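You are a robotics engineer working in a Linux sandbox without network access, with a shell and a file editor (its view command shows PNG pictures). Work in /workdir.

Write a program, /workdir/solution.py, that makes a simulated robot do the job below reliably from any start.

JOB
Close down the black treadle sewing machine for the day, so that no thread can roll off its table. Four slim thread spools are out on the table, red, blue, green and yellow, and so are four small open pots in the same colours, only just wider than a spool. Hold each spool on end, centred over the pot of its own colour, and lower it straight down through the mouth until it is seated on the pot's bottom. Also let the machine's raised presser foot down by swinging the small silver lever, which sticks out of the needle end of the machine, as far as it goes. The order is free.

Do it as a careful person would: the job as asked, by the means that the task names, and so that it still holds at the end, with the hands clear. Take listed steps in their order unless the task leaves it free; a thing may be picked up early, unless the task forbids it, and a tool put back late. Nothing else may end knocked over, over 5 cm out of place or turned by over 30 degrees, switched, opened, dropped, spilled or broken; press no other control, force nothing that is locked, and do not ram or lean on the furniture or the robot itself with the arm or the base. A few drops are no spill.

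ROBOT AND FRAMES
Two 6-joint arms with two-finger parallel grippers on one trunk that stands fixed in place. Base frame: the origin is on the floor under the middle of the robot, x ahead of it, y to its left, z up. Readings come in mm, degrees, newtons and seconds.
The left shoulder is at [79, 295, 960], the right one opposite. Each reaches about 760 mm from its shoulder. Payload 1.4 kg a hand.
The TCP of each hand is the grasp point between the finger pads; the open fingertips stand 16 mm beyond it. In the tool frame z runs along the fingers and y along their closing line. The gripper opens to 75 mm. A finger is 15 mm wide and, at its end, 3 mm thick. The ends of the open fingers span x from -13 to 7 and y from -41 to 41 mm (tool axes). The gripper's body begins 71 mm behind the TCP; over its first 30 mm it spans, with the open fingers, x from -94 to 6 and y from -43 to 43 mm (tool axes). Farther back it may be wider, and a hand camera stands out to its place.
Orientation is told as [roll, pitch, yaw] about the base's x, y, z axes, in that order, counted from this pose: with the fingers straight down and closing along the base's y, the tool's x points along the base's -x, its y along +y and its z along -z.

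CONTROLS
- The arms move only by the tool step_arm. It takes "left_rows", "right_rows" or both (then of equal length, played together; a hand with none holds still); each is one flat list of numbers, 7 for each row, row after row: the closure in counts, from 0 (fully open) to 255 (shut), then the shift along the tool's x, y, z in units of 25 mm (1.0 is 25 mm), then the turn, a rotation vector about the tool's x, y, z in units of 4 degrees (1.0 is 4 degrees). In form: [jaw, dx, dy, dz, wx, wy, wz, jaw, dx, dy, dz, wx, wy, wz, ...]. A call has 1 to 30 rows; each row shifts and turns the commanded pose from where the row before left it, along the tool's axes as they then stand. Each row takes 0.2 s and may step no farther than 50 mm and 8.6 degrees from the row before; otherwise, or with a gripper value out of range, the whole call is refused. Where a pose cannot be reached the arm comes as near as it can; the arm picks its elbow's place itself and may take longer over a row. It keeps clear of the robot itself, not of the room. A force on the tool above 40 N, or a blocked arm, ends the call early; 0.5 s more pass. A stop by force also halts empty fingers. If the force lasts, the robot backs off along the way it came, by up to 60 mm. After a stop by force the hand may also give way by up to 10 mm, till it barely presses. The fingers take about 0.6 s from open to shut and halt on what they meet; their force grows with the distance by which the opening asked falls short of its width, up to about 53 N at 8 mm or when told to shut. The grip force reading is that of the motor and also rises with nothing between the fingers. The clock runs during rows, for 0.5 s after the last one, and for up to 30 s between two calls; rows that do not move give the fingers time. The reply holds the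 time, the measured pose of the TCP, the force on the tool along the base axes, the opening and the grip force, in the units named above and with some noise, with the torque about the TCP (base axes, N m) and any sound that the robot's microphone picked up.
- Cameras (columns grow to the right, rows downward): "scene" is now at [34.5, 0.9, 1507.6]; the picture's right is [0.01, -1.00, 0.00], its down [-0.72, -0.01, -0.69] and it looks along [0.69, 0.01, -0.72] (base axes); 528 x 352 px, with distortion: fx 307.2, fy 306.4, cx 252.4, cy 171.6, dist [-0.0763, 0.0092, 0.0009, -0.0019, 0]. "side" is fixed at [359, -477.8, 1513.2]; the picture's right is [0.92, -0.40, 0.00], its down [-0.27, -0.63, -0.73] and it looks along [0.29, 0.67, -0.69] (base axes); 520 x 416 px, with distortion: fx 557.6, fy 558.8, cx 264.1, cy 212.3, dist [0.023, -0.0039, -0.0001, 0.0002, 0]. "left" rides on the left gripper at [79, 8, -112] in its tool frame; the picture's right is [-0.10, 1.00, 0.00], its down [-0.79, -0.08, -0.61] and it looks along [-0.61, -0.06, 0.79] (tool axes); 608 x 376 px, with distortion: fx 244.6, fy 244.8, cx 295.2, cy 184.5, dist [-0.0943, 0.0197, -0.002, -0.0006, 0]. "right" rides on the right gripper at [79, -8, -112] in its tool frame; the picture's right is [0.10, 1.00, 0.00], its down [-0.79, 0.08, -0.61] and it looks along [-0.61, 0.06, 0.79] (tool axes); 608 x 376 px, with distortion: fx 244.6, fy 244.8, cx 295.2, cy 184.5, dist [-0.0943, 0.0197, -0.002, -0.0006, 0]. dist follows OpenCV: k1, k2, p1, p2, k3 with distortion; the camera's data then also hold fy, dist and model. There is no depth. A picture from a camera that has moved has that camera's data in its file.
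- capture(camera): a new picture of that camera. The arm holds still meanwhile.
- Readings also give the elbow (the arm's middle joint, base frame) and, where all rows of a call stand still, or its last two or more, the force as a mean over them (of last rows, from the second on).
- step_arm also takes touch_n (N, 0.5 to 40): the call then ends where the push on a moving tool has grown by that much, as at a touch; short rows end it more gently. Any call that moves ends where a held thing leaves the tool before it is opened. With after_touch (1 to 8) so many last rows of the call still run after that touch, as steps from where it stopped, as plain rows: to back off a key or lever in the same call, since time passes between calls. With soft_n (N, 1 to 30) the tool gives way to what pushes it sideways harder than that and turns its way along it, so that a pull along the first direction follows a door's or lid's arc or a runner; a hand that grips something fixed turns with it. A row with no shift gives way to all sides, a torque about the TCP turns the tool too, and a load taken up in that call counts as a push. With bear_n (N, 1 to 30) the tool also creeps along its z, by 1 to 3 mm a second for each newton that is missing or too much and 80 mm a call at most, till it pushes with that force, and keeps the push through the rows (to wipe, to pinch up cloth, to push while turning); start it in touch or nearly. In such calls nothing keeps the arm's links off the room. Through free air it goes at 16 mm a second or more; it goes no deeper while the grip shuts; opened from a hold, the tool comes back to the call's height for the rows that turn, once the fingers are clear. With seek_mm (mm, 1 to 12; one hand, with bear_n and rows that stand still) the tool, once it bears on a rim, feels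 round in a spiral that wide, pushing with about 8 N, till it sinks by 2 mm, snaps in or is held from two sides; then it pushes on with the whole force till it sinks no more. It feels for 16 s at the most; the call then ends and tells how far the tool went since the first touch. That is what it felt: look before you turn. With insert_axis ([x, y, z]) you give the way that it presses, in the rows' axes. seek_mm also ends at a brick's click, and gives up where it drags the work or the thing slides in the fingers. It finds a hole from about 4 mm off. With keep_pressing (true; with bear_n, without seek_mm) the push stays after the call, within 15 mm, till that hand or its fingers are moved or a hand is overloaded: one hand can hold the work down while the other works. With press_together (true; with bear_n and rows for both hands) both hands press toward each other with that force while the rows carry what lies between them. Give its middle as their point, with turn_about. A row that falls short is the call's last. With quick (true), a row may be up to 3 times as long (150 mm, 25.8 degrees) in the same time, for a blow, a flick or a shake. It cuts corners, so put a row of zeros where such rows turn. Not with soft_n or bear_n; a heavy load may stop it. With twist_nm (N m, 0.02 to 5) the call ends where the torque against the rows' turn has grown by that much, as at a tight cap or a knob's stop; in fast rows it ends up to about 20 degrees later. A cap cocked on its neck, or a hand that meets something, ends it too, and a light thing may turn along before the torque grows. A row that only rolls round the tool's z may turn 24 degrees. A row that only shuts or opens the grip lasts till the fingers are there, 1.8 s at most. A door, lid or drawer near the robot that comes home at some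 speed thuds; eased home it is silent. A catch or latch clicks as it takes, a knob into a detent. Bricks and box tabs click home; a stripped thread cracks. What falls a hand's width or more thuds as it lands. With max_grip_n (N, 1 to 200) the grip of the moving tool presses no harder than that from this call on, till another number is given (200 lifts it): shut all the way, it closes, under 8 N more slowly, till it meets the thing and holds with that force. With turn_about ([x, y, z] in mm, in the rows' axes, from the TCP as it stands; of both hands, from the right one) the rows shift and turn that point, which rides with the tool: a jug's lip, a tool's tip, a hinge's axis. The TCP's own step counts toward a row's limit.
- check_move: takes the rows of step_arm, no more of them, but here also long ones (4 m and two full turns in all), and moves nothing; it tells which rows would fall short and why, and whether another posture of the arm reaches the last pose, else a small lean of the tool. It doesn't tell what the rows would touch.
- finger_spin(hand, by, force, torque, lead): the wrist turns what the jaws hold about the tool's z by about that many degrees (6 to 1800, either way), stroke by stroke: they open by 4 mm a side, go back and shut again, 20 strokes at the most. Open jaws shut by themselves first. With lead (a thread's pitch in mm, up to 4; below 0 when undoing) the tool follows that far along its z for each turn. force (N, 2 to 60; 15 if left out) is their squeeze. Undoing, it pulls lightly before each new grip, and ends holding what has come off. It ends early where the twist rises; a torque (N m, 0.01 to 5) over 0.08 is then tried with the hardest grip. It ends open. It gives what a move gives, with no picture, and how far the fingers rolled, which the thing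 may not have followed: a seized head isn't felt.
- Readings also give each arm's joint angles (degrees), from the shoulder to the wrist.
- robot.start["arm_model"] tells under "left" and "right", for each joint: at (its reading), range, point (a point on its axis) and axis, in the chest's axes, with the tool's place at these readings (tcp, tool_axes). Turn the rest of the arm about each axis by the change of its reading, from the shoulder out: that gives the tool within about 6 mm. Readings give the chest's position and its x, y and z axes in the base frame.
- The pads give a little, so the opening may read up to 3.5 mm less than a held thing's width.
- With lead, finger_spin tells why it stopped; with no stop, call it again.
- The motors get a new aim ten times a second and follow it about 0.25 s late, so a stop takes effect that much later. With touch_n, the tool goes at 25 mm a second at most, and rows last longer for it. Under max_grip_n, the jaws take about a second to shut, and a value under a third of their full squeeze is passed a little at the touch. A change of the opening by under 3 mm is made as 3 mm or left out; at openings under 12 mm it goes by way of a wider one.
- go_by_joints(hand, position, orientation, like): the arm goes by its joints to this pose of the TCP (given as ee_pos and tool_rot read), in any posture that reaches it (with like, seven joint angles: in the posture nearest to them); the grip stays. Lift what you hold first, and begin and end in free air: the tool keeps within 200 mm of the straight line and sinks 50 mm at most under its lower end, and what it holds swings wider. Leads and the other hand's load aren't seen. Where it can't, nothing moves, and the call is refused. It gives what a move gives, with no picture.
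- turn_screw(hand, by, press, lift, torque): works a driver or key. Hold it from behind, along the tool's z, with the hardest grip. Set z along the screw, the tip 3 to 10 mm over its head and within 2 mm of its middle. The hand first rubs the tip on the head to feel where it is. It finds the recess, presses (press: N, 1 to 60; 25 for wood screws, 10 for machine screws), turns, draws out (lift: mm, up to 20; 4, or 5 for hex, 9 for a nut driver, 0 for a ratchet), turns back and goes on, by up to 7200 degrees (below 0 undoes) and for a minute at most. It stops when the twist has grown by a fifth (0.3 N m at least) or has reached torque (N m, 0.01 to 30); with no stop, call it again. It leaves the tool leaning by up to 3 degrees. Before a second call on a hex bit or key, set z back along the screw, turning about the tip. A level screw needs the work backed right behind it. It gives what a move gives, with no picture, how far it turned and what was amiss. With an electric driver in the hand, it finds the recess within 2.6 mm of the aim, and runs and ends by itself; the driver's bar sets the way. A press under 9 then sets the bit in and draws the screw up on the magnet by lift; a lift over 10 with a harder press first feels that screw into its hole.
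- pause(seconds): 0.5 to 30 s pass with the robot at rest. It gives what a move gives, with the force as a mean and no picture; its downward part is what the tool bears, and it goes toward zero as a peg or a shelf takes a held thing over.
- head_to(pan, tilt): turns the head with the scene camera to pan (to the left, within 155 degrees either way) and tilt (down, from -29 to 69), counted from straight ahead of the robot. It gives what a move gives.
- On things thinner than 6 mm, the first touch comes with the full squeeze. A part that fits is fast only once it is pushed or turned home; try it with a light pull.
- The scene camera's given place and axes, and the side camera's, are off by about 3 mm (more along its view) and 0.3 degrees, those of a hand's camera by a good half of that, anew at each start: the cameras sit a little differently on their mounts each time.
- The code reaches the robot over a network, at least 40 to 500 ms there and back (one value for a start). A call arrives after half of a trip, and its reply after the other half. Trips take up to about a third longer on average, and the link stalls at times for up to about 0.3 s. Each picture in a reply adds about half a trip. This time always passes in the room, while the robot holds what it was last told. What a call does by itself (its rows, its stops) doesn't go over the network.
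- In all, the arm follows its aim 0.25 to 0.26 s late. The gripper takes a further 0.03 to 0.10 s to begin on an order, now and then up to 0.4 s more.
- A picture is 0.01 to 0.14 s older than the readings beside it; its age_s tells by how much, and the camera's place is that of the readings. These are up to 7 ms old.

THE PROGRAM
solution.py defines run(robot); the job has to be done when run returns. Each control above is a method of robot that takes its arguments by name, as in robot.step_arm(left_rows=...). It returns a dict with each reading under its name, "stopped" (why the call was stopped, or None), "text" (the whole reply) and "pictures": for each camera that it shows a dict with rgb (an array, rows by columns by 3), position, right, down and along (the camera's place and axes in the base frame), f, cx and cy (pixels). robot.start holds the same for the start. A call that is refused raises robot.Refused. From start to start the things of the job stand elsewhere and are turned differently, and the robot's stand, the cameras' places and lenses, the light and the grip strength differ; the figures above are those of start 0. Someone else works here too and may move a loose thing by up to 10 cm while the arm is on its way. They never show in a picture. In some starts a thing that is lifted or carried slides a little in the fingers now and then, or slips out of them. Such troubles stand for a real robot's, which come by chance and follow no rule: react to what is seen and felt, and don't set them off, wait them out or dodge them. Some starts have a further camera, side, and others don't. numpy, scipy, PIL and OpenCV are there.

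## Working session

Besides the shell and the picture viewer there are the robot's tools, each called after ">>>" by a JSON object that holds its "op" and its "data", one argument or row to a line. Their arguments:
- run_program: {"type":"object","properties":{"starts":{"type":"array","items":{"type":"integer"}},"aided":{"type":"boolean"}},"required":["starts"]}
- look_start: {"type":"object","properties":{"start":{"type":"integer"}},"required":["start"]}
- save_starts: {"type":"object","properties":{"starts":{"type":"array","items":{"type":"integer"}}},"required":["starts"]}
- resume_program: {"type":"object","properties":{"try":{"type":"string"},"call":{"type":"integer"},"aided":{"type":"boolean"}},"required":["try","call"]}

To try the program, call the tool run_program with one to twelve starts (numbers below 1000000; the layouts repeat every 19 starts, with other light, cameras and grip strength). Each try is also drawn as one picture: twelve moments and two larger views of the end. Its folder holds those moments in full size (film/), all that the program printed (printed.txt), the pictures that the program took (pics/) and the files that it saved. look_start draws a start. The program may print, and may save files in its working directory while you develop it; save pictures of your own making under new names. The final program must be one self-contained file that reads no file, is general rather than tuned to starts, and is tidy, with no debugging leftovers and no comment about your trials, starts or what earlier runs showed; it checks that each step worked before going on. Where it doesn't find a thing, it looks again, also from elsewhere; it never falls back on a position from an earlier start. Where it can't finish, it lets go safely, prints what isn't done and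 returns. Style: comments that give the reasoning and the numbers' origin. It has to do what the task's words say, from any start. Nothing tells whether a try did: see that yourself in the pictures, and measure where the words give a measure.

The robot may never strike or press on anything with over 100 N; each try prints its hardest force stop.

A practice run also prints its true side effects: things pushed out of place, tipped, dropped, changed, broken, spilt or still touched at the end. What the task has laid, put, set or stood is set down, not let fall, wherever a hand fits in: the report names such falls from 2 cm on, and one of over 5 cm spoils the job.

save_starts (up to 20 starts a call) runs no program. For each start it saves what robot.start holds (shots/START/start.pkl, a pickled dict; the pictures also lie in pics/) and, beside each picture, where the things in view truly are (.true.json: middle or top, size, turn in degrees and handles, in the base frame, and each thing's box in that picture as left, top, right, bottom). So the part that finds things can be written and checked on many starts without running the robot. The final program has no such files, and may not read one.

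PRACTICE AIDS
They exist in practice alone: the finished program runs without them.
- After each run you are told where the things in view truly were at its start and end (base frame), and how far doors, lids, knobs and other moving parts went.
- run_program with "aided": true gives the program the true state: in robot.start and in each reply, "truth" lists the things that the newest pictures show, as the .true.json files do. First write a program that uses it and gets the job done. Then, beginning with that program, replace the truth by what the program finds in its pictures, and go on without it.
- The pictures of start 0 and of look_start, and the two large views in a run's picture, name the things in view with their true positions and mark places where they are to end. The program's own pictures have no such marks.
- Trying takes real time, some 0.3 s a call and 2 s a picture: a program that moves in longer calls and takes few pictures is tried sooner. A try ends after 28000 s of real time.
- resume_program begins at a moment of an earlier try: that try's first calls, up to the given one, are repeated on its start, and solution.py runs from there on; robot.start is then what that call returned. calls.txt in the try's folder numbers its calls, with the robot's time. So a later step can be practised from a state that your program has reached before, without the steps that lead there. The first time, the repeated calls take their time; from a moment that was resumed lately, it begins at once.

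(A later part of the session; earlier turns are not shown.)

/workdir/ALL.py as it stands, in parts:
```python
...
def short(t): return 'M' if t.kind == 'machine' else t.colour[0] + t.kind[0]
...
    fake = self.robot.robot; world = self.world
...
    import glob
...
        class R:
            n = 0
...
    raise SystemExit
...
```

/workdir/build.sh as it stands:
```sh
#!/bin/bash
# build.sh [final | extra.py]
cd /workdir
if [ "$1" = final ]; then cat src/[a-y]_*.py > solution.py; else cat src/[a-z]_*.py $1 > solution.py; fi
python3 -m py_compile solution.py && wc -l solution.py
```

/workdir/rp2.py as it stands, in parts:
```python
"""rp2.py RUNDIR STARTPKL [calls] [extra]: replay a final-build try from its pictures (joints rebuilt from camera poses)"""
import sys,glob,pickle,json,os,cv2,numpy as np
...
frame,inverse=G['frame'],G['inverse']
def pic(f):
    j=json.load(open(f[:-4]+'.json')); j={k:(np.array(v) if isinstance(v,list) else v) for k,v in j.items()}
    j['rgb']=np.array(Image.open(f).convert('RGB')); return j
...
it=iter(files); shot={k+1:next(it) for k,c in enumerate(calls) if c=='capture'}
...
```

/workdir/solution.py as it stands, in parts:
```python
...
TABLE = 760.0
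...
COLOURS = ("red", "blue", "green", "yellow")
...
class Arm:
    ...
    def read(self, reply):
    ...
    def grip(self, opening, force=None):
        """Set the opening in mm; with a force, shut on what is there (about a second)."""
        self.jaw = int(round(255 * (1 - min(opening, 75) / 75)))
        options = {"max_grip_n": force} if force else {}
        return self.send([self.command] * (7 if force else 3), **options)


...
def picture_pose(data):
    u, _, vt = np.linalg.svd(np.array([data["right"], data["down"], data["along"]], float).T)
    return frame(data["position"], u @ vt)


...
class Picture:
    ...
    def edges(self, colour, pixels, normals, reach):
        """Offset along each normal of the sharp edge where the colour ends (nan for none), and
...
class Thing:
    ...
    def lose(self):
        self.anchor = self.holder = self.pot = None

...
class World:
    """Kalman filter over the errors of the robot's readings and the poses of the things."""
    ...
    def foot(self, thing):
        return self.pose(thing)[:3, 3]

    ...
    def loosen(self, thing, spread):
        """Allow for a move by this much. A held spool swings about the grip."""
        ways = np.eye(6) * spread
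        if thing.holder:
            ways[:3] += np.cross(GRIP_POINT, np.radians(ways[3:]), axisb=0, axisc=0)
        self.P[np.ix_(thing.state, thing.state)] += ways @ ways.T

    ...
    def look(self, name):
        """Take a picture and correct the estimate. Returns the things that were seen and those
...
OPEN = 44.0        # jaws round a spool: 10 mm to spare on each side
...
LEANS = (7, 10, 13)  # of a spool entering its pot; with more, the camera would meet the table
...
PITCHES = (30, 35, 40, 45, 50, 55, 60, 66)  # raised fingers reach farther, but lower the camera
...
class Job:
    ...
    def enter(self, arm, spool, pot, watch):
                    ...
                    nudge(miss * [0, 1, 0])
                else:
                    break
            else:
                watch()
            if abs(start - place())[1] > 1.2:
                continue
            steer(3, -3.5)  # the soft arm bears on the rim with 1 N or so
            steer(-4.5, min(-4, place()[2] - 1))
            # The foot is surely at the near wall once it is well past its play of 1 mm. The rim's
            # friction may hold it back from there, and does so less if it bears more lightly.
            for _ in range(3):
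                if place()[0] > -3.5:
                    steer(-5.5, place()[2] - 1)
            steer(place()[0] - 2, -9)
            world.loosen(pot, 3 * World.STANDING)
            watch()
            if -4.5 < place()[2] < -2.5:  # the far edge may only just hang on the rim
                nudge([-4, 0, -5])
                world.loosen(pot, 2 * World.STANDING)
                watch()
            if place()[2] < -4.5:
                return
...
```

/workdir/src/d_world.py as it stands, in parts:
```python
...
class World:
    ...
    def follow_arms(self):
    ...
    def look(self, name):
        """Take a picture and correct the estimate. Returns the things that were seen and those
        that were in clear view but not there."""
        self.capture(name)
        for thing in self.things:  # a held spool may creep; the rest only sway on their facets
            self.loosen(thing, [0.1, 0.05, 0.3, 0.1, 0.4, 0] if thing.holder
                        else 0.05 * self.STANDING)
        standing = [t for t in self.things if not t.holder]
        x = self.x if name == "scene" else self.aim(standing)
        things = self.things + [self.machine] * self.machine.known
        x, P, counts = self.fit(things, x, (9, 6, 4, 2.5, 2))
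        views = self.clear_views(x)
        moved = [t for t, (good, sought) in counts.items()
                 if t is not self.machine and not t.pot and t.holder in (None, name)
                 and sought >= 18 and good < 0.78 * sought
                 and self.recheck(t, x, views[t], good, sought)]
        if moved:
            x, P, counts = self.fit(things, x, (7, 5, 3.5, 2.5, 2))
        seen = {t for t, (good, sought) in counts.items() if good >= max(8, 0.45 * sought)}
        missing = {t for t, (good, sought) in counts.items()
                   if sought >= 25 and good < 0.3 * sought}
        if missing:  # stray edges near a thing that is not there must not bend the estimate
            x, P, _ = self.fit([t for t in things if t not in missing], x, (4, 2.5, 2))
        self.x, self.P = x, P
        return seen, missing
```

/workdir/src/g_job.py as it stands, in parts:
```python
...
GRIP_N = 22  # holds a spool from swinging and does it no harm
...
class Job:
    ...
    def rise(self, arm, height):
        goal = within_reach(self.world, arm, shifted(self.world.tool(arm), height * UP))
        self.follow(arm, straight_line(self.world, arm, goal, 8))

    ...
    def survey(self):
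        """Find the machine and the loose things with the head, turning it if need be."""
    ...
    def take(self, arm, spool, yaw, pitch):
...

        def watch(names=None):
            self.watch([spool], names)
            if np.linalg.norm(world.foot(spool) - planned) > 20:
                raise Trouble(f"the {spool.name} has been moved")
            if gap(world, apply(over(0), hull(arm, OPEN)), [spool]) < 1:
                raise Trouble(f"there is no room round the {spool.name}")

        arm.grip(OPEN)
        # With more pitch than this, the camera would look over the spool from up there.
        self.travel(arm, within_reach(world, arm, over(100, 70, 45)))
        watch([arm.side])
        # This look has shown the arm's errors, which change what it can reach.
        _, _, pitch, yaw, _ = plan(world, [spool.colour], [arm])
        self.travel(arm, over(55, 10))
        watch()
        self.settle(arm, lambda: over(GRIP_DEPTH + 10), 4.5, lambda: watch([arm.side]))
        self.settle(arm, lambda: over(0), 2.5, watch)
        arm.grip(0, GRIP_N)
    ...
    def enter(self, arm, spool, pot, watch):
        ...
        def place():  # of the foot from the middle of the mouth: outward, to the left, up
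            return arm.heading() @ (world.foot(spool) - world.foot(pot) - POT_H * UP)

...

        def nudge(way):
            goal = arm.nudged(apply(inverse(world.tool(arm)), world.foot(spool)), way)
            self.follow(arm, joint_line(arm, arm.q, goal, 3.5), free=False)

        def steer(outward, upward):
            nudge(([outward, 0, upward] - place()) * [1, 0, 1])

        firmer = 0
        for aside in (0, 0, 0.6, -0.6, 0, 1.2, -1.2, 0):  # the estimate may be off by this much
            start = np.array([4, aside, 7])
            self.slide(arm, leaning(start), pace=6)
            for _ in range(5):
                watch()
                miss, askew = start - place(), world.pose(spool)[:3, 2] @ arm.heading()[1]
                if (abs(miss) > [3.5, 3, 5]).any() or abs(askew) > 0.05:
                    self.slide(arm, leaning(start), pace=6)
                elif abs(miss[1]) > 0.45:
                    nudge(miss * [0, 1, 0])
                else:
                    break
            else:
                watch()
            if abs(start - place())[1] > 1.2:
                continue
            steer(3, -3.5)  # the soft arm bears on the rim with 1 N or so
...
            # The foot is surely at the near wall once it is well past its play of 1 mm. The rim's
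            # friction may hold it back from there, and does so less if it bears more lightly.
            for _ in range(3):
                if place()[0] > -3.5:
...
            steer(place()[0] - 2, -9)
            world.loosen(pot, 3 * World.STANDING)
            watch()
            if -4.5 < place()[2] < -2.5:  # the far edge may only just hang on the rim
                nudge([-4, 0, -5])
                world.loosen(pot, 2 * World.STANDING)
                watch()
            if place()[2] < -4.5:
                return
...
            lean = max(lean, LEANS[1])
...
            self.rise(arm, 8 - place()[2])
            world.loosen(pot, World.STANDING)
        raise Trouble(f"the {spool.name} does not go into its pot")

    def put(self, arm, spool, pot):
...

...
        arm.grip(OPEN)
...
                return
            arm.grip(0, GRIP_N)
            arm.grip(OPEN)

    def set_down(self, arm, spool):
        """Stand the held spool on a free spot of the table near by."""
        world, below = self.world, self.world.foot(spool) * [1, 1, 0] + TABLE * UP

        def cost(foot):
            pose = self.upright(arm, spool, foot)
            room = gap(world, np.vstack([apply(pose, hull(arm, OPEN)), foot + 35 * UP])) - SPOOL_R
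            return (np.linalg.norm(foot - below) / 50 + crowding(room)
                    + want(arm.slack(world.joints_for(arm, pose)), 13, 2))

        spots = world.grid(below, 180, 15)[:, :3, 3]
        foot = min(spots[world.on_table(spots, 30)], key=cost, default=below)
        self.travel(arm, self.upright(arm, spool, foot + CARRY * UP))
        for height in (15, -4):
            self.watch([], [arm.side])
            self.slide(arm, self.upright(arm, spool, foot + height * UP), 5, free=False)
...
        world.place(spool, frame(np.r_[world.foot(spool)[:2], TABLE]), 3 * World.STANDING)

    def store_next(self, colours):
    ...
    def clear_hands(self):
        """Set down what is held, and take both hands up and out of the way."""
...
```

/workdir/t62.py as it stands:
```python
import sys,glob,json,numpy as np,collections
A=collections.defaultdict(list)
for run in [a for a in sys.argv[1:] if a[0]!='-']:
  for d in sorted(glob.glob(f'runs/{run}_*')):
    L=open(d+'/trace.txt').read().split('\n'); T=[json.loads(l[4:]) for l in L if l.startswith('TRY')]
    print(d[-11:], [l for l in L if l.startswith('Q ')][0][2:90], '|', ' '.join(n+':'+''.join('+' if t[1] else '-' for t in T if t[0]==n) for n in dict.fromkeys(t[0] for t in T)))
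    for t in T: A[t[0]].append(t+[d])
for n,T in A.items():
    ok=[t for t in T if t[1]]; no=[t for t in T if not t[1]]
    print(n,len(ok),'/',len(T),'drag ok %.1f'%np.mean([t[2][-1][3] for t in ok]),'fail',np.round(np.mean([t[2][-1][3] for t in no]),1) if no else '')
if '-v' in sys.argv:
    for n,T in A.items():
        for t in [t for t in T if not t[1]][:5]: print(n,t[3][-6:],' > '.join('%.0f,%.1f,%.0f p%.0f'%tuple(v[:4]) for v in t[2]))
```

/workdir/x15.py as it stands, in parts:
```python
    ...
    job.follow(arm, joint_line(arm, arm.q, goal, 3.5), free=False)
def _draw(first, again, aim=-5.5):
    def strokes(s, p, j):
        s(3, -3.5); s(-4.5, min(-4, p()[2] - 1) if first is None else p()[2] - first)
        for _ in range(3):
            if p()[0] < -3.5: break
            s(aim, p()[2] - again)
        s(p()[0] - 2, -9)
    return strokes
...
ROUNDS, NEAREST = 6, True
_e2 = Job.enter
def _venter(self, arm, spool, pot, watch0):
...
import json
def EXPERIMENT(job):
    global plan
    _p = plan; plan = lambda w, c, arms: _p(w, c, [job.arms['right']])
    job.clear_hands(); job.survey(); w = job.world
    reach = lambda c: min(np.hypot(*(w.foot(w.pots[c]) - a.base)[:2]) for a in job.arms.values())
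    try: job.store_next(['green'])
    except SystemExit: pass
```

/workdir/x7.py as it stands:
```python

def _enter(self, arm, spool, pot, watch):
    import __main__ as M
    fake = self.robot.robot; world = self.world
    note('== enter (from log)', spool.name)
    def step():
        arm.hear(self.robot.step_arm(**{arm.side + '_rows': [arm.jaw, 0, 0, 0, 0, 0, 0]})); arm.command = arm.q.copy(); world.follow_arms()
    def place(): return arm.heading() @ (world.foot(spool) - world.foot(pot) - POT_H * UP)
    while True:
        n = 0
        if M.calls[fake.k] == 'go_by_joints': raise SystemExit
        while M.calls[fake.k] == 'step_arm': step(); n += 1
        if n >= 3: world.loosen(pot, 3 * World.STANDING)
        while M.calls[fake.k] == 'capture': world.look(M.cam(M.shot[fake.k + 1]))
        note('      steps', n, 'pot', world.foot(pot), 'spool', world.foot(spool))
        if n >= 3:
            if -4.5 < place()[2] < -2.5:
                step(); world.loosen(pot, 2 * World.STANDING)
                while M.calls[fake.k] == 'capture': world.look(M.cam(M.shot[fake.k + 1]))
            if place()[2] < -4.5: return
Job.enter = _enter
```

```bash
cd /workdir && cp -r src src_bak9 && python3 - <<'E'
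p='src/g_job.py'; s=open(p).read()
def rep(a,b):
    global s
    assert s.count(a)==1,(a,s.count(a)); s=s.replace(a,b)
rep("""        for aside in (0, 0, 0.6, -0.6, 0, 1.2, -1.2, 0):  # the estimate may be off by this much
""","""        firmer = 0
        for aside in (0, 0, 0.6, -0.6, 0, 1.2, -1.2, 0):  # the estimate may be off by this much
""")
rep("""            steer(-4.5, min(-4, place()[2] - 1))
""","""            steer(-4.5, min(-4, place()[2] - 1) - firmer)
""")
rep("""                    steer(-5.5, place()[2] - 1)
""","""                    steer(-5.5, place()[2] - 1 - firmer / 2)
""")
rep("""            self.rise(arm, 8 - place()[2])
            world.loosen(pot, World.STANDING)
            lean = max(lean, LEANS[1])  # the near edge dips deeper, so as not to ride over the rim
""","""            # The near edge rides over the rim less easily if it dips deeper and bears harder.
            lean = max(lean, LEANS[1])
            firmer = min(firmer + 3, 9) if place()[0] < -2 else 0
            self.rise(arm, 8 - place()[2])
            world.loosen(pot, World.STANDING)
""")
rep("""    def set_down(self, arm, spool):
""","""    def let_go(self, arm, spool):
        \"\"\"Open the hand and see that the spool stays midway between the fingers. It is so light
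        that it may cling to one pad, which would lift it again; a new grip frees it.\"\"\"
        arm.grip(OPEN)
        for _ in range(3 if spool.holder else 0):
            self.world.loosen(spool, [1, 1, 1, 1.5, 1.5, 0])  # it settles within its play
            if spool in self.world.look(arm.side)[0]:
                return
            arm.grip(0, GRIP_N)
            arm.grip(OPEN)

    def set_down(self, arm, spool):
""")
rep("""        arm.grip(OPEN)
        world.place(spool, frame(np.r_[world.foot(spool)[:2], TABLE]), 3 * World.STANDING)
""","""        self.let_go(arm, spool)
        world.place(spool, frame(np.r_[world.foot(spool)[:2], TABLE]), 3 * World.STANDING)
""")
rep("""        arm.grip(OPEN)
        spool.lose()
""","""        self.let_go(arm, spool)
        spool.lose()
""")
open(p,'w').write(s)
E
cat > x17.py <<'E'

exec(open('x7.py').read())
_lg = Job.let_go
def _let_go(self, arm, spool):
    import __main__ as M, copy
    fake = self.robot.robot; world = self.world
    if spool.colour != 'green': return arm.grip(OPEN)
    arm.grip(OPEN); x, P = world.x.copy(), world.P.copy()
    import glob
    fs = sorted(glob.glob('runs/041_start275905/pics/*left.png'))[-11:]
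    def feed(f, reset):
        if reset: world.x, world.P = x.copy(), P.copy()
        fake.put('left', picture_pose(M.pic(f)) @ inverse(fake.mount['left'])); arm.read(fake.state); arm.opening = 44.0
        class R:
            n = 0
            def capture(s, camera): return {'pictures': {camera: M.pic(f)}}
        world.robot = R(); world.loosen(spool, [1, 1, 1, 1.5, 1.5, 0])
        print(f[-12:], spool in world.look('left')[0], world.counts.get(spool), world.counts.get(world.pots['green']), world.foot(world.pots['green']), [short(t) for t in world.moved])
    feed(fs[1], True); feed(fs[7], False); feed(fs[7], True)
    for f in sorted(glob.glob('runs/040_start275905/pics/*left.png'))[-6:]: feed(f, True)
    raise SystemExit
Job.let_go = _let_go
E
TRACE=r_tmp.txt timeout 500 python3 rp2.py runs/038_start275905 shots/275905/start.pkl "" x17.py 2>&1 | tail -20; ls runs/041_start275905/pics/*left.png | tail -12; cmp solution.py final_v5.py && echo same
```

```text
206_left.png False (4, 53) (54, 73) [561.9  -4.9 760. ] ['gp']
219_left.png True (27, 27) (74, 96) [558.  -12.2 760. ] ['gp']
219_left.png True (24, 26) (84, 96) [559.1 -13.4 760. ] []
203_left.png False (2, 51) (53, 73) [564.8  -6.3 760. ] ['gp', 'yp']
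204_left.png False (4, 18) (6, 80) [559.4 -13.7 760. ] ['yp']
205_left.png False (5, 18) (6, 79) [559.4 -13.7 760. ] ['yp']
208_left.png False (4, 18) (8, 82) [559.4 -13.7 760. ] ['yp']
210_left.png False (1, 17) (7, 81) [559.4 -13.7 760. ] ['yp']
213_left.png False (4, 51) (53, 74) [564.8  -6.5 760. ] ['gp', 'yp']
runs/041_start275905/pics/202_left.png
runs/041_start275905/pics/204_left.png
runs/041_start275905/pics/206_left.png
runs/041_start275905/pics/208_left.png
runs/041_start275905/pics/210_left.png
runs/041_start275905/pics/212_left.png
runs/041_start275905/pics/215_left.png
runs/041_start275905/pics/217_left.png
runs/041_start275905/pics/219_left.png
runs/041_start275905/pics/221_left.png
runs/041_start275905/pics/223_left.png
runs/041_start275905/pics/225_left.png
same
```

```bash
cd /workdir && python3 - <<'E'
p='src/g_job.py'; s=open(p).read()
def rep(a,b):
    global s
    assert s.count(a)==1,(a,s.count(a)); s=s.replace(a,b)
rep("""            self.world.loosen(spool, [1, 1, 1, 1.5, 1.5, 0])  # it settles within its play
            if spool in self.world.look(arm.side)[0]:
""","""            if self.world.still_shows(arm.side, spool):
""")
rep("firmer = min(firmer + 3, 9)","firmer = min(firmer + 3, 6)")
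open(p,'w').write(s)
p='src/d_world.py'; s=open(p).read()
rep("""        self.x, self.P = x, P
        return seen, missing
""","""        self.x, self.P = x, P
        return seen, missing

    def still_shows(self, name, thing):
        \"\"\"Does a camera see this thing within a millimetre or two of where it was? The look
        corrects nothing: if the thing is elsewhere, it hides other things' edges.\"\"\"
        self.follow_arms()
        kept = self.x.copy(), self.P.copy()
        self.loosen(thing, [1, 1, 1, 1.5, 1.5, 0])
        seen, _ = self.look(name)
        self.x, self.P = kept
        return thing in seen
""")
open(p,'w').write(s)
s=open('x15.py').read()
a=s.index("def _draw("); b=s.index("_e2 = Job.enter")
s=s[:a]+'''def _draw(f):
    def strokes(s, p, j):
        s(3, -3.5); s(-4.5, min(-4, p()[2] - 1) - f)
        for _ in range(3):
            if p()[0] > -3.5: s(-5.5, p()[2] - 1 - f / 2)
        s(p()[0] - 2, -9)
    return strokes
VARIANTS = {'f0': (10, _draw(0)), 'f3': (10, _draw(3)), 'f6': (10, _draw(6))}
ROUNDS, NEAREST = 6, True
'''+s[b:]
a=s.index("def EXPERIMENT(job):")
s=s[:a]+'''def EXPERIMENT(job):
    global plan, PITCHES
    job.clear_hands(); job.survey(); w = job.world
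    reach = lambda c: min(np.hypot(*(w.foot(w.pots[c]) - a.base)[:2]) for a in job.arms.values())
    colour = min(COLOURS, key=reach)
    if np.hypot(*(w.foot(w.pots['green'])[:2] - [580, -66])) < 15:
        _p = plan; plan = lambda w, c, arms: _p(w, c, [job.arms['right']]); PITCHES = (50,); colour = 'green'
    try: job.store_next([colour])
    except SystemExit: pass
'''
open('x18.py','w').write(s)
E
grep -n "PITCHES" src/*.py; ./build.sh x18.py
```

```text
src/f_plan.py:12:PITCHES = (30, 35, 40, 45, 50, 55, 60, 66)  # raised fingers reach farther, but lower the camera
src/f_plan.py:103:    grips = grips or {pitch: holding(np.zeros(3), 0, pitch) for pitch in PITCHES}
1945 solution.py
```

>>> {"op": "run_program", "data": {
  "starts": [219850,638049,347496],
  "aided": true
}}

```text
start 219850: the program ran to its end; ended at 609 s after 361 calls; force stops 0; side effects: spare spool is still touched; picture: runs/045_start219850/film.png
truly, at the start (base frame, mm): thread spool middle [473.0, 98.0, 788.0], turned 24.0 degrees; bead pot middle [443.0, 35.0, 779.0], turned -114.0 degrees; thread spool middle [537.0, 46.0, 788.0], turned 12.0 degrees; bead pot middle [513.0, -5.0, 779.0], turned 85.0 degrees; thread spool middle [598.0, -8.0, 788.0], turned 88.0 degrees; bead pot middle [580.0, -66.0, 779.0], turned 173.0 degrees; thread spool middle [673.0, -100.0, 788.0], turned -13.0 degrees; bead pot middle [653.0, -165.0, 779.0], turned -96.0 degrees; treadle machine foot lever middle [687.0, 124.0, 847.0], turned to 50.0 degrees (shut 0.0, open 50.0); red sash middle [254.0, 277.0, 727.0], its own corners [[176.0, 273.0, 605.0], [292.0, 156.0, 761.0], [386.0, 224.0, 762.0], [258.0, 350.0, 627.0]], 54% lying open; tied bundle middle [436.0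, 390.0, 798.0], turned -45.0 degrees; treadle machine needle bar middle [718.0, 103.0, 881.0], slid to 0.0 (shut 0.0, open 28.0)
truly, at the end (base frame, mm): thread spool middle [473.0, 98.0, 788.0], turned 24.0 degrees; bead pot middle [443.0, 35.0, 779.0], turned -114.0 degrees; thread spool middle [537.0, 46.0, 788.0], turned 12.0 degrees; bead pot middle [513.0, -5.0, 779.0], turned 85.0 degrees; thread spool middle [567.0, -68.0, 816.0], turned 79.0 degrees; bead pot middle [569.0, -67.0, 779.0], turned 179.0 degrees; thread spool middle [673.0, -100.0, 788.0], turned -13.0 degrees; bead pot middle [653.0, -165.0, 779.0], turned -96.0 degrees; treadle machine foot lever middle [687.0, 124.0, 847.0], turned to 50.0 degrees (shut 0.0, open 50.0); bobbin middle [767.0, -32.0, 771.0], turned -45.0 degrees; rag ball middle [709.0, 257.0, 799.0], turned -45.0 degrees; treadle machine needle bar middle [718.0, 103.0, 881.0], slid to 0.0 (shut 0.0, open 28.0); tied bundle middle [436.0, 390.0, 798.0], turned -45.0 degrees; treadle machine presser foot middle [728.0, 114.0, 787.0], slid to 11.5 (shut 0.0, open 12.0); thread cop middle [782.0, -205.0, 876.0], turned -45.0 degrees; thread cop middle [757.0, -246.0, 831.0], turned -45.0 degrees
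truly, parts that move: treadle machine foot lever turns from 0 (shut) to 50 (open) degrees: 50 at the start, 50 to 50 on the way, 50 at the end; treadle machine needle bar slides from 0 (shut) to 28 (open) mm: 0 at the start, 0 to 0 on the way, 0 at the end; treadle machine presser foot slides from 0 (shut) to 12 (open) mm: 11.5 at the start, 11.5 to 11.5 on the way, 11.5 at the end

start 638049: the program ran to its end; ended at 646 s after 347 calls; force stops 0; side effects: spare spool is still touched; picture: runs/045_start638049/film.png
truly, at the start (base frame, mm): thread spool middle [499.0, 105.0, 788.0], turned 46.0 degrees; bead pot middle [507.0, 50.0, 779.0], turned 121.0 degrees; thread spool middle [581.0, 2.0, 788.0], turned 135.0 degrees; bead pot middle [505.0, -15.0, 779.0], turned -58.0 degrees; thread spool middle [574.0, -121.0, 788.0], turned -44.0 degrees; bead pot middle [489.0, -83.0, 779.0], turned -10.0 degrees; thread spool middle [564.0, -199.0, 788.0], turned 49.0 degrees; bead pot middle [476.0, -211.0, 779.0], turned 18.0 degrees; treadle machine foot lever middle [723.0, -48.0, 847.0], turned to 50.0 degrees (shut 0.0, open 50.0); thread cop middle [509.0, -368.0, 921.0], turned -90.0 degrees; thread cop middle [510.0, -363.0, 876.0], turned -90.0 degrees; thread cop middle [554.0, -346.0, 921.0], turned -90.0 degrees; thread cop middle [511.0, -359.0, 831.0], turned -90.0 degrees; thread cop middle [558.0, -348.0, 876.0], turned -90.0 degrees; tall plastic jar middle [538.0, -370.0, 887.0], turned -90.0 degrees; thread cop middle [551.0, -396.0, 921.0], turned -90.0 degrees
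truly, at the end (base frame, mm): thread spool middle [499.0, 105.0, 788.0], turned 46.0 degrees; bead pot middle [507.0, 50.0, 779.0], turned 121.0 degrees; thread spool middle [581.0, 2.0, 788.0], turned 135.0 degrees; bead pot middle [505.0, -15.0, 779.0], turned -58.0 degrees; thread spool middle [574.0, -121.0, 788.0], turned -44.0 degrees; bead pot middle [489.0, -83.0, 779.0], turned -10.0 degrees; thread spool middle [465.0, -214.0, 818.0], turned 55.0 degrees; bead pot middle [468.0, -213.0, 779.0], turned 23.0 degrees; treadle machine foot lever middle [723.0, -48.0, 847.0], turned to 50.0 degrees (shut 0.0, open 50.0); thread cop middle [511.0, -359.0, 831.0], turned -90.0 degrees; thread cop middle [510.0, -363.0, 876.0], turned -90.0 degrees; thread cop middle [513.0, -355.0, 786.0], turned -90.0 degrees; thread cop middle [558.0, -348.0, 876.0], turned -90.0 degrees; thread cop middle [561.0, -352.0, 831.0], turned -90.0 degrees; tall plastic jar middle [538.0, -370.0, 887.0], turned -90.0 degrees; thread cop middle [509.0, -368.0, 921.0], turned -90.0 degrees
truly, parts that move: treadle machine foot lever turns from 0 (shut) to 50 (open) degrees: 50 at the start, 50 to 50 on the way, 50 at the end; treadle machine needle bar slides from 0 (shut) to 28 (open) mm: 0 at the start, 0 to 0 on the way, 0 at the end

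start 347496: the program ran to its end; ended at 662 s after 356 calls; force stops 0; side effects: spare spool is still touched; picture: runs/045_start347496/film.png
truly, at the start (base frame, mm): thread spool middle [457.0, 185.0, 788.0], turned 90.0 degrees; bead pot middle [410.0, 133.0, 779.0], turned -87.0 degrees; thread spool middle [576.0, 125.0, 788.0], turned 33.0 degrees; bead pot middle [516.0, 94.0, 779.0], turned -47.0 degrees; thread spool middle [626.0, 43.0, 788.0], turned 11.0 degrees; bead pot middle [553.0, 36.0, 779.0], turned -94.0 degrees; thread spool middle [667.0, -33.0, 788.0], turned -87.0 degrees; bead pot middle [677.0, -107.0, 779.0], turned 148.0 degrees; treadle machine foot lever middle [686.0, 194.0, 847.0], turned to 50.0 degrees (shut 0.0, open 50.0); tied bundle middle [436.0, 461.0, 798.0], turned -45.0 degrees; red sash middle [254.0, 347.0, 727.0], its own corners [[176.0, 344.0, 605.0], [292.0, 226.0, 761.0], [386.0, 294.0, 762.0], [258.0, 421.0, 627.0]], 54% lying open; pattern box middle [618.0, 519.0, 812.0], turned -45.0 degrees
truly, at the end (base frame, mm): thread spool middle [399.0, 141.0, 818.0], turned 80.0 degrees; bead pot middle [401.0, 141.0, 779.0], turned -73.0 degrees; thread spool middle [576.0, 125.0, 788.0], turned 33.0 degrees; bead pot middle [516.0, 94.0, 779.0], turned -47.0 degrees; thread spool middle [626.0, 43.0, 788.0], turned 11.0 degrees; bead pot middle [553.0, 36.0, 779.0], turned -94.0 degrees; thread spool middle [667.0, -33.0, 788.0], turned -87.0 degrees; bead pot middle [677.0, -107.0, 779.0], turned 148.0 degrees; treadle machine foot lever middle [686.0, 194.0, 847.0], turned to 50.0 degrees (shut 0.0, open 50.0); red sash middle [254.0, 347.0, 727.0], its own corners [[176.0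, 344.0, 605.0], [292.0, 226.0, 761.0], [386.0, 294.0, 762.0], [258.0, 421.0, 627.0]], 54% lying open; treadle machine needle bar middle [718.0, 173.0, 881.0], slid to 0.0 (shut 0.0, open 28.0); tied bundle middle [436.0, 461.0, 798.0], turned -45.0 degrees; treadle machine presser foot middle [728.0, 184.0, 787.0], slid to 11.5 (shut 0.0, open 12.0); rag ball middle [709.0, 328.0, 799.0], turned -45.0 degrees; thread cop middle [757.0, -175.0, 831.0], turned -45.0 degrees; thread cop middle [759.0, -179.0, 876.0], turned -45.0 degrees
truly, parts that move: treadle machine foot lever turns from 0 (shut) to 50 (open) degrees: 50 at the start, 50 to 50 on the way, 50 at the end; treadle machine needle bar slides from 0 (shut) to 28 (open) mm: 0 at the start, 0 to 0 on the way, 0 at the end; treadle machine presser foot slides from 0 (shut) to 12 (open) mm: 11.5 at the start, 11.5 to 11.5 on the way, 11.5 at the end
```

```bash
cd /workdir && cp final_v5.py solution.py && R=$(ls runs | tail -1) && python3 t62.py ${R%%_*} -v
```

```text
start219850 right green [24.  36.8 91.4  1.3 90.2  4. ] reach 567.0 least 7 | f0:++++++ f3:++++++ f6:++++++
start347496 left red [ 24.6  12.3 116.9  20.4  87.7  -1.5] reach 387.0 least 7 | f0:++++++ f3:++++++ f6:++++++
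start638049 right yellow [ 12.7  20.1 106.2  23.6  91.1  -2. ] reach 424.0 least 7 | f0:++++-+ f3:++-+++ f6:+-++++
f0 17 / 18 drag ok -7.5 fail 0.2
f3 17 / 18 drag ok -7.7 fail -0.8
f6 17 / 18 drag ok -8.4 fail 2.6
f0 638049 5,1.8,8 p0 > 7,1.4,0 p0 > -1,-0.0,-2 p-3 > 3,-1.0,-3 p0
f3 638049 3,0.4,7 p0 > 5,2.0,0 p2 > 1,0.9,-1 p1 > -2,0.6,0 p-1 > -1,0.4,2 p0 > -2,0.6,1 p-3 > 1,0.9,-0 p-1
f6 638049 3,0.4,6 p0 > 3,2.4,0 p4 > 4,2.3,-0 p5 > -2,1.7,0 p2 > -1,2.7,0 p-1 > -1,2.7,2 p0 > 2,1.2,-1 p3
```

```bash
cd /workdir && python3 - <<'E'
p='src/g_job.py'; s=open(p).read()
a="""        firmer = 0
"""
assert s.count(a)==1
s=s.replace(a,"""        firmer = 0  # mm by which the draw aims lower, at about 0.3 N each
""")
open(p,'w').write(s)
E
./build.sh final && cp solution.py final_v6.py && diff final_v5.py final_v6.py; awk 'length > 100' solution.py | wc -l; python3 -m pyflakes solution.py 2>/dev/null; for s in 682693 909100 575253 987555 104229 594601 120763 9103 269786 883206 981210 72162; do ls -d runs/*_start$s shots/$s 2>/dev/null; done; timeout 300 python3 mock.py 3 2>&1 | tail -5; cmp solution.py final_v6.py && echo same
```

```text
1765 solution.py
858a859,868
>     def still_shows(self, name, thing):
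>         """Does a camera see this thing within a millimetre or two of where it was? The look
>         corrects nothing: if the thing is elsewhere, it hides other things' edges."""
>         self.follow_arms()
>         kept = self.x.copy(), self.P.copy()
>         self.loosen(thing, [1, 1, 1, 1.5, 1.5, 0])
>         seen, _ = self.look(name)
>         self.x, self.P = kept
>         return thing in seen
> 
1500a1511
>         firmer = 0  # mm by which the draw aims lower, at about 0.3 N each
1518c1529
<             steer(-4.5, min(-4, place()[2] - 1))
---
>             steer(-4.5, min(-4, place()[2] - 1) - firmer)
1523c1534
<                     steer(-5.5, place()[2] - 1)
---
>                     steer(-5.5, place()[2] - 1 - firmer / 2)
1532a1544,1546
>             # The near edge rides over the rim less easily if it dips deeper and bears harder.
>             lean = max(lean, LEANS[1])
>             firmer = min(firmer + 3, 6) if place()[0] < -2 else 0
1535d1548
<             lean = max(lean, LEANS[1])  # the near edge dips deeper, so as not to ride over the rim
1575a1589,1598
>     def let_go(self, arm, spool):
>         """Open the hand and see that the spool stays midway between the fingers. It is so light
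>         that it may cling to one pad, which would lift it again; a new grip frees it."""
>         arm.grip(OPEN)
>         for _ in range(3 if spool.holder else 0):
>             if self.world.still_shows(arm.side, spool):
>                 return
>             arm.grip(0, GRIP_N)
>             arm.grip(OPEN)
> 
1592c1615
<         arm.grip(OPEN)
---
>         self.let_go(arm, spool)
1612c1635
<         arm.grip(OPEN)
---
>         self.let_go(arm, spool)
0
3 sim 365 {'red': 1, 'blue': 1, 'green': 1, 'yellow': 1} -12.5 11s
set down [559.  50. 822.] [559.  50. 760.]
search ok
same
```

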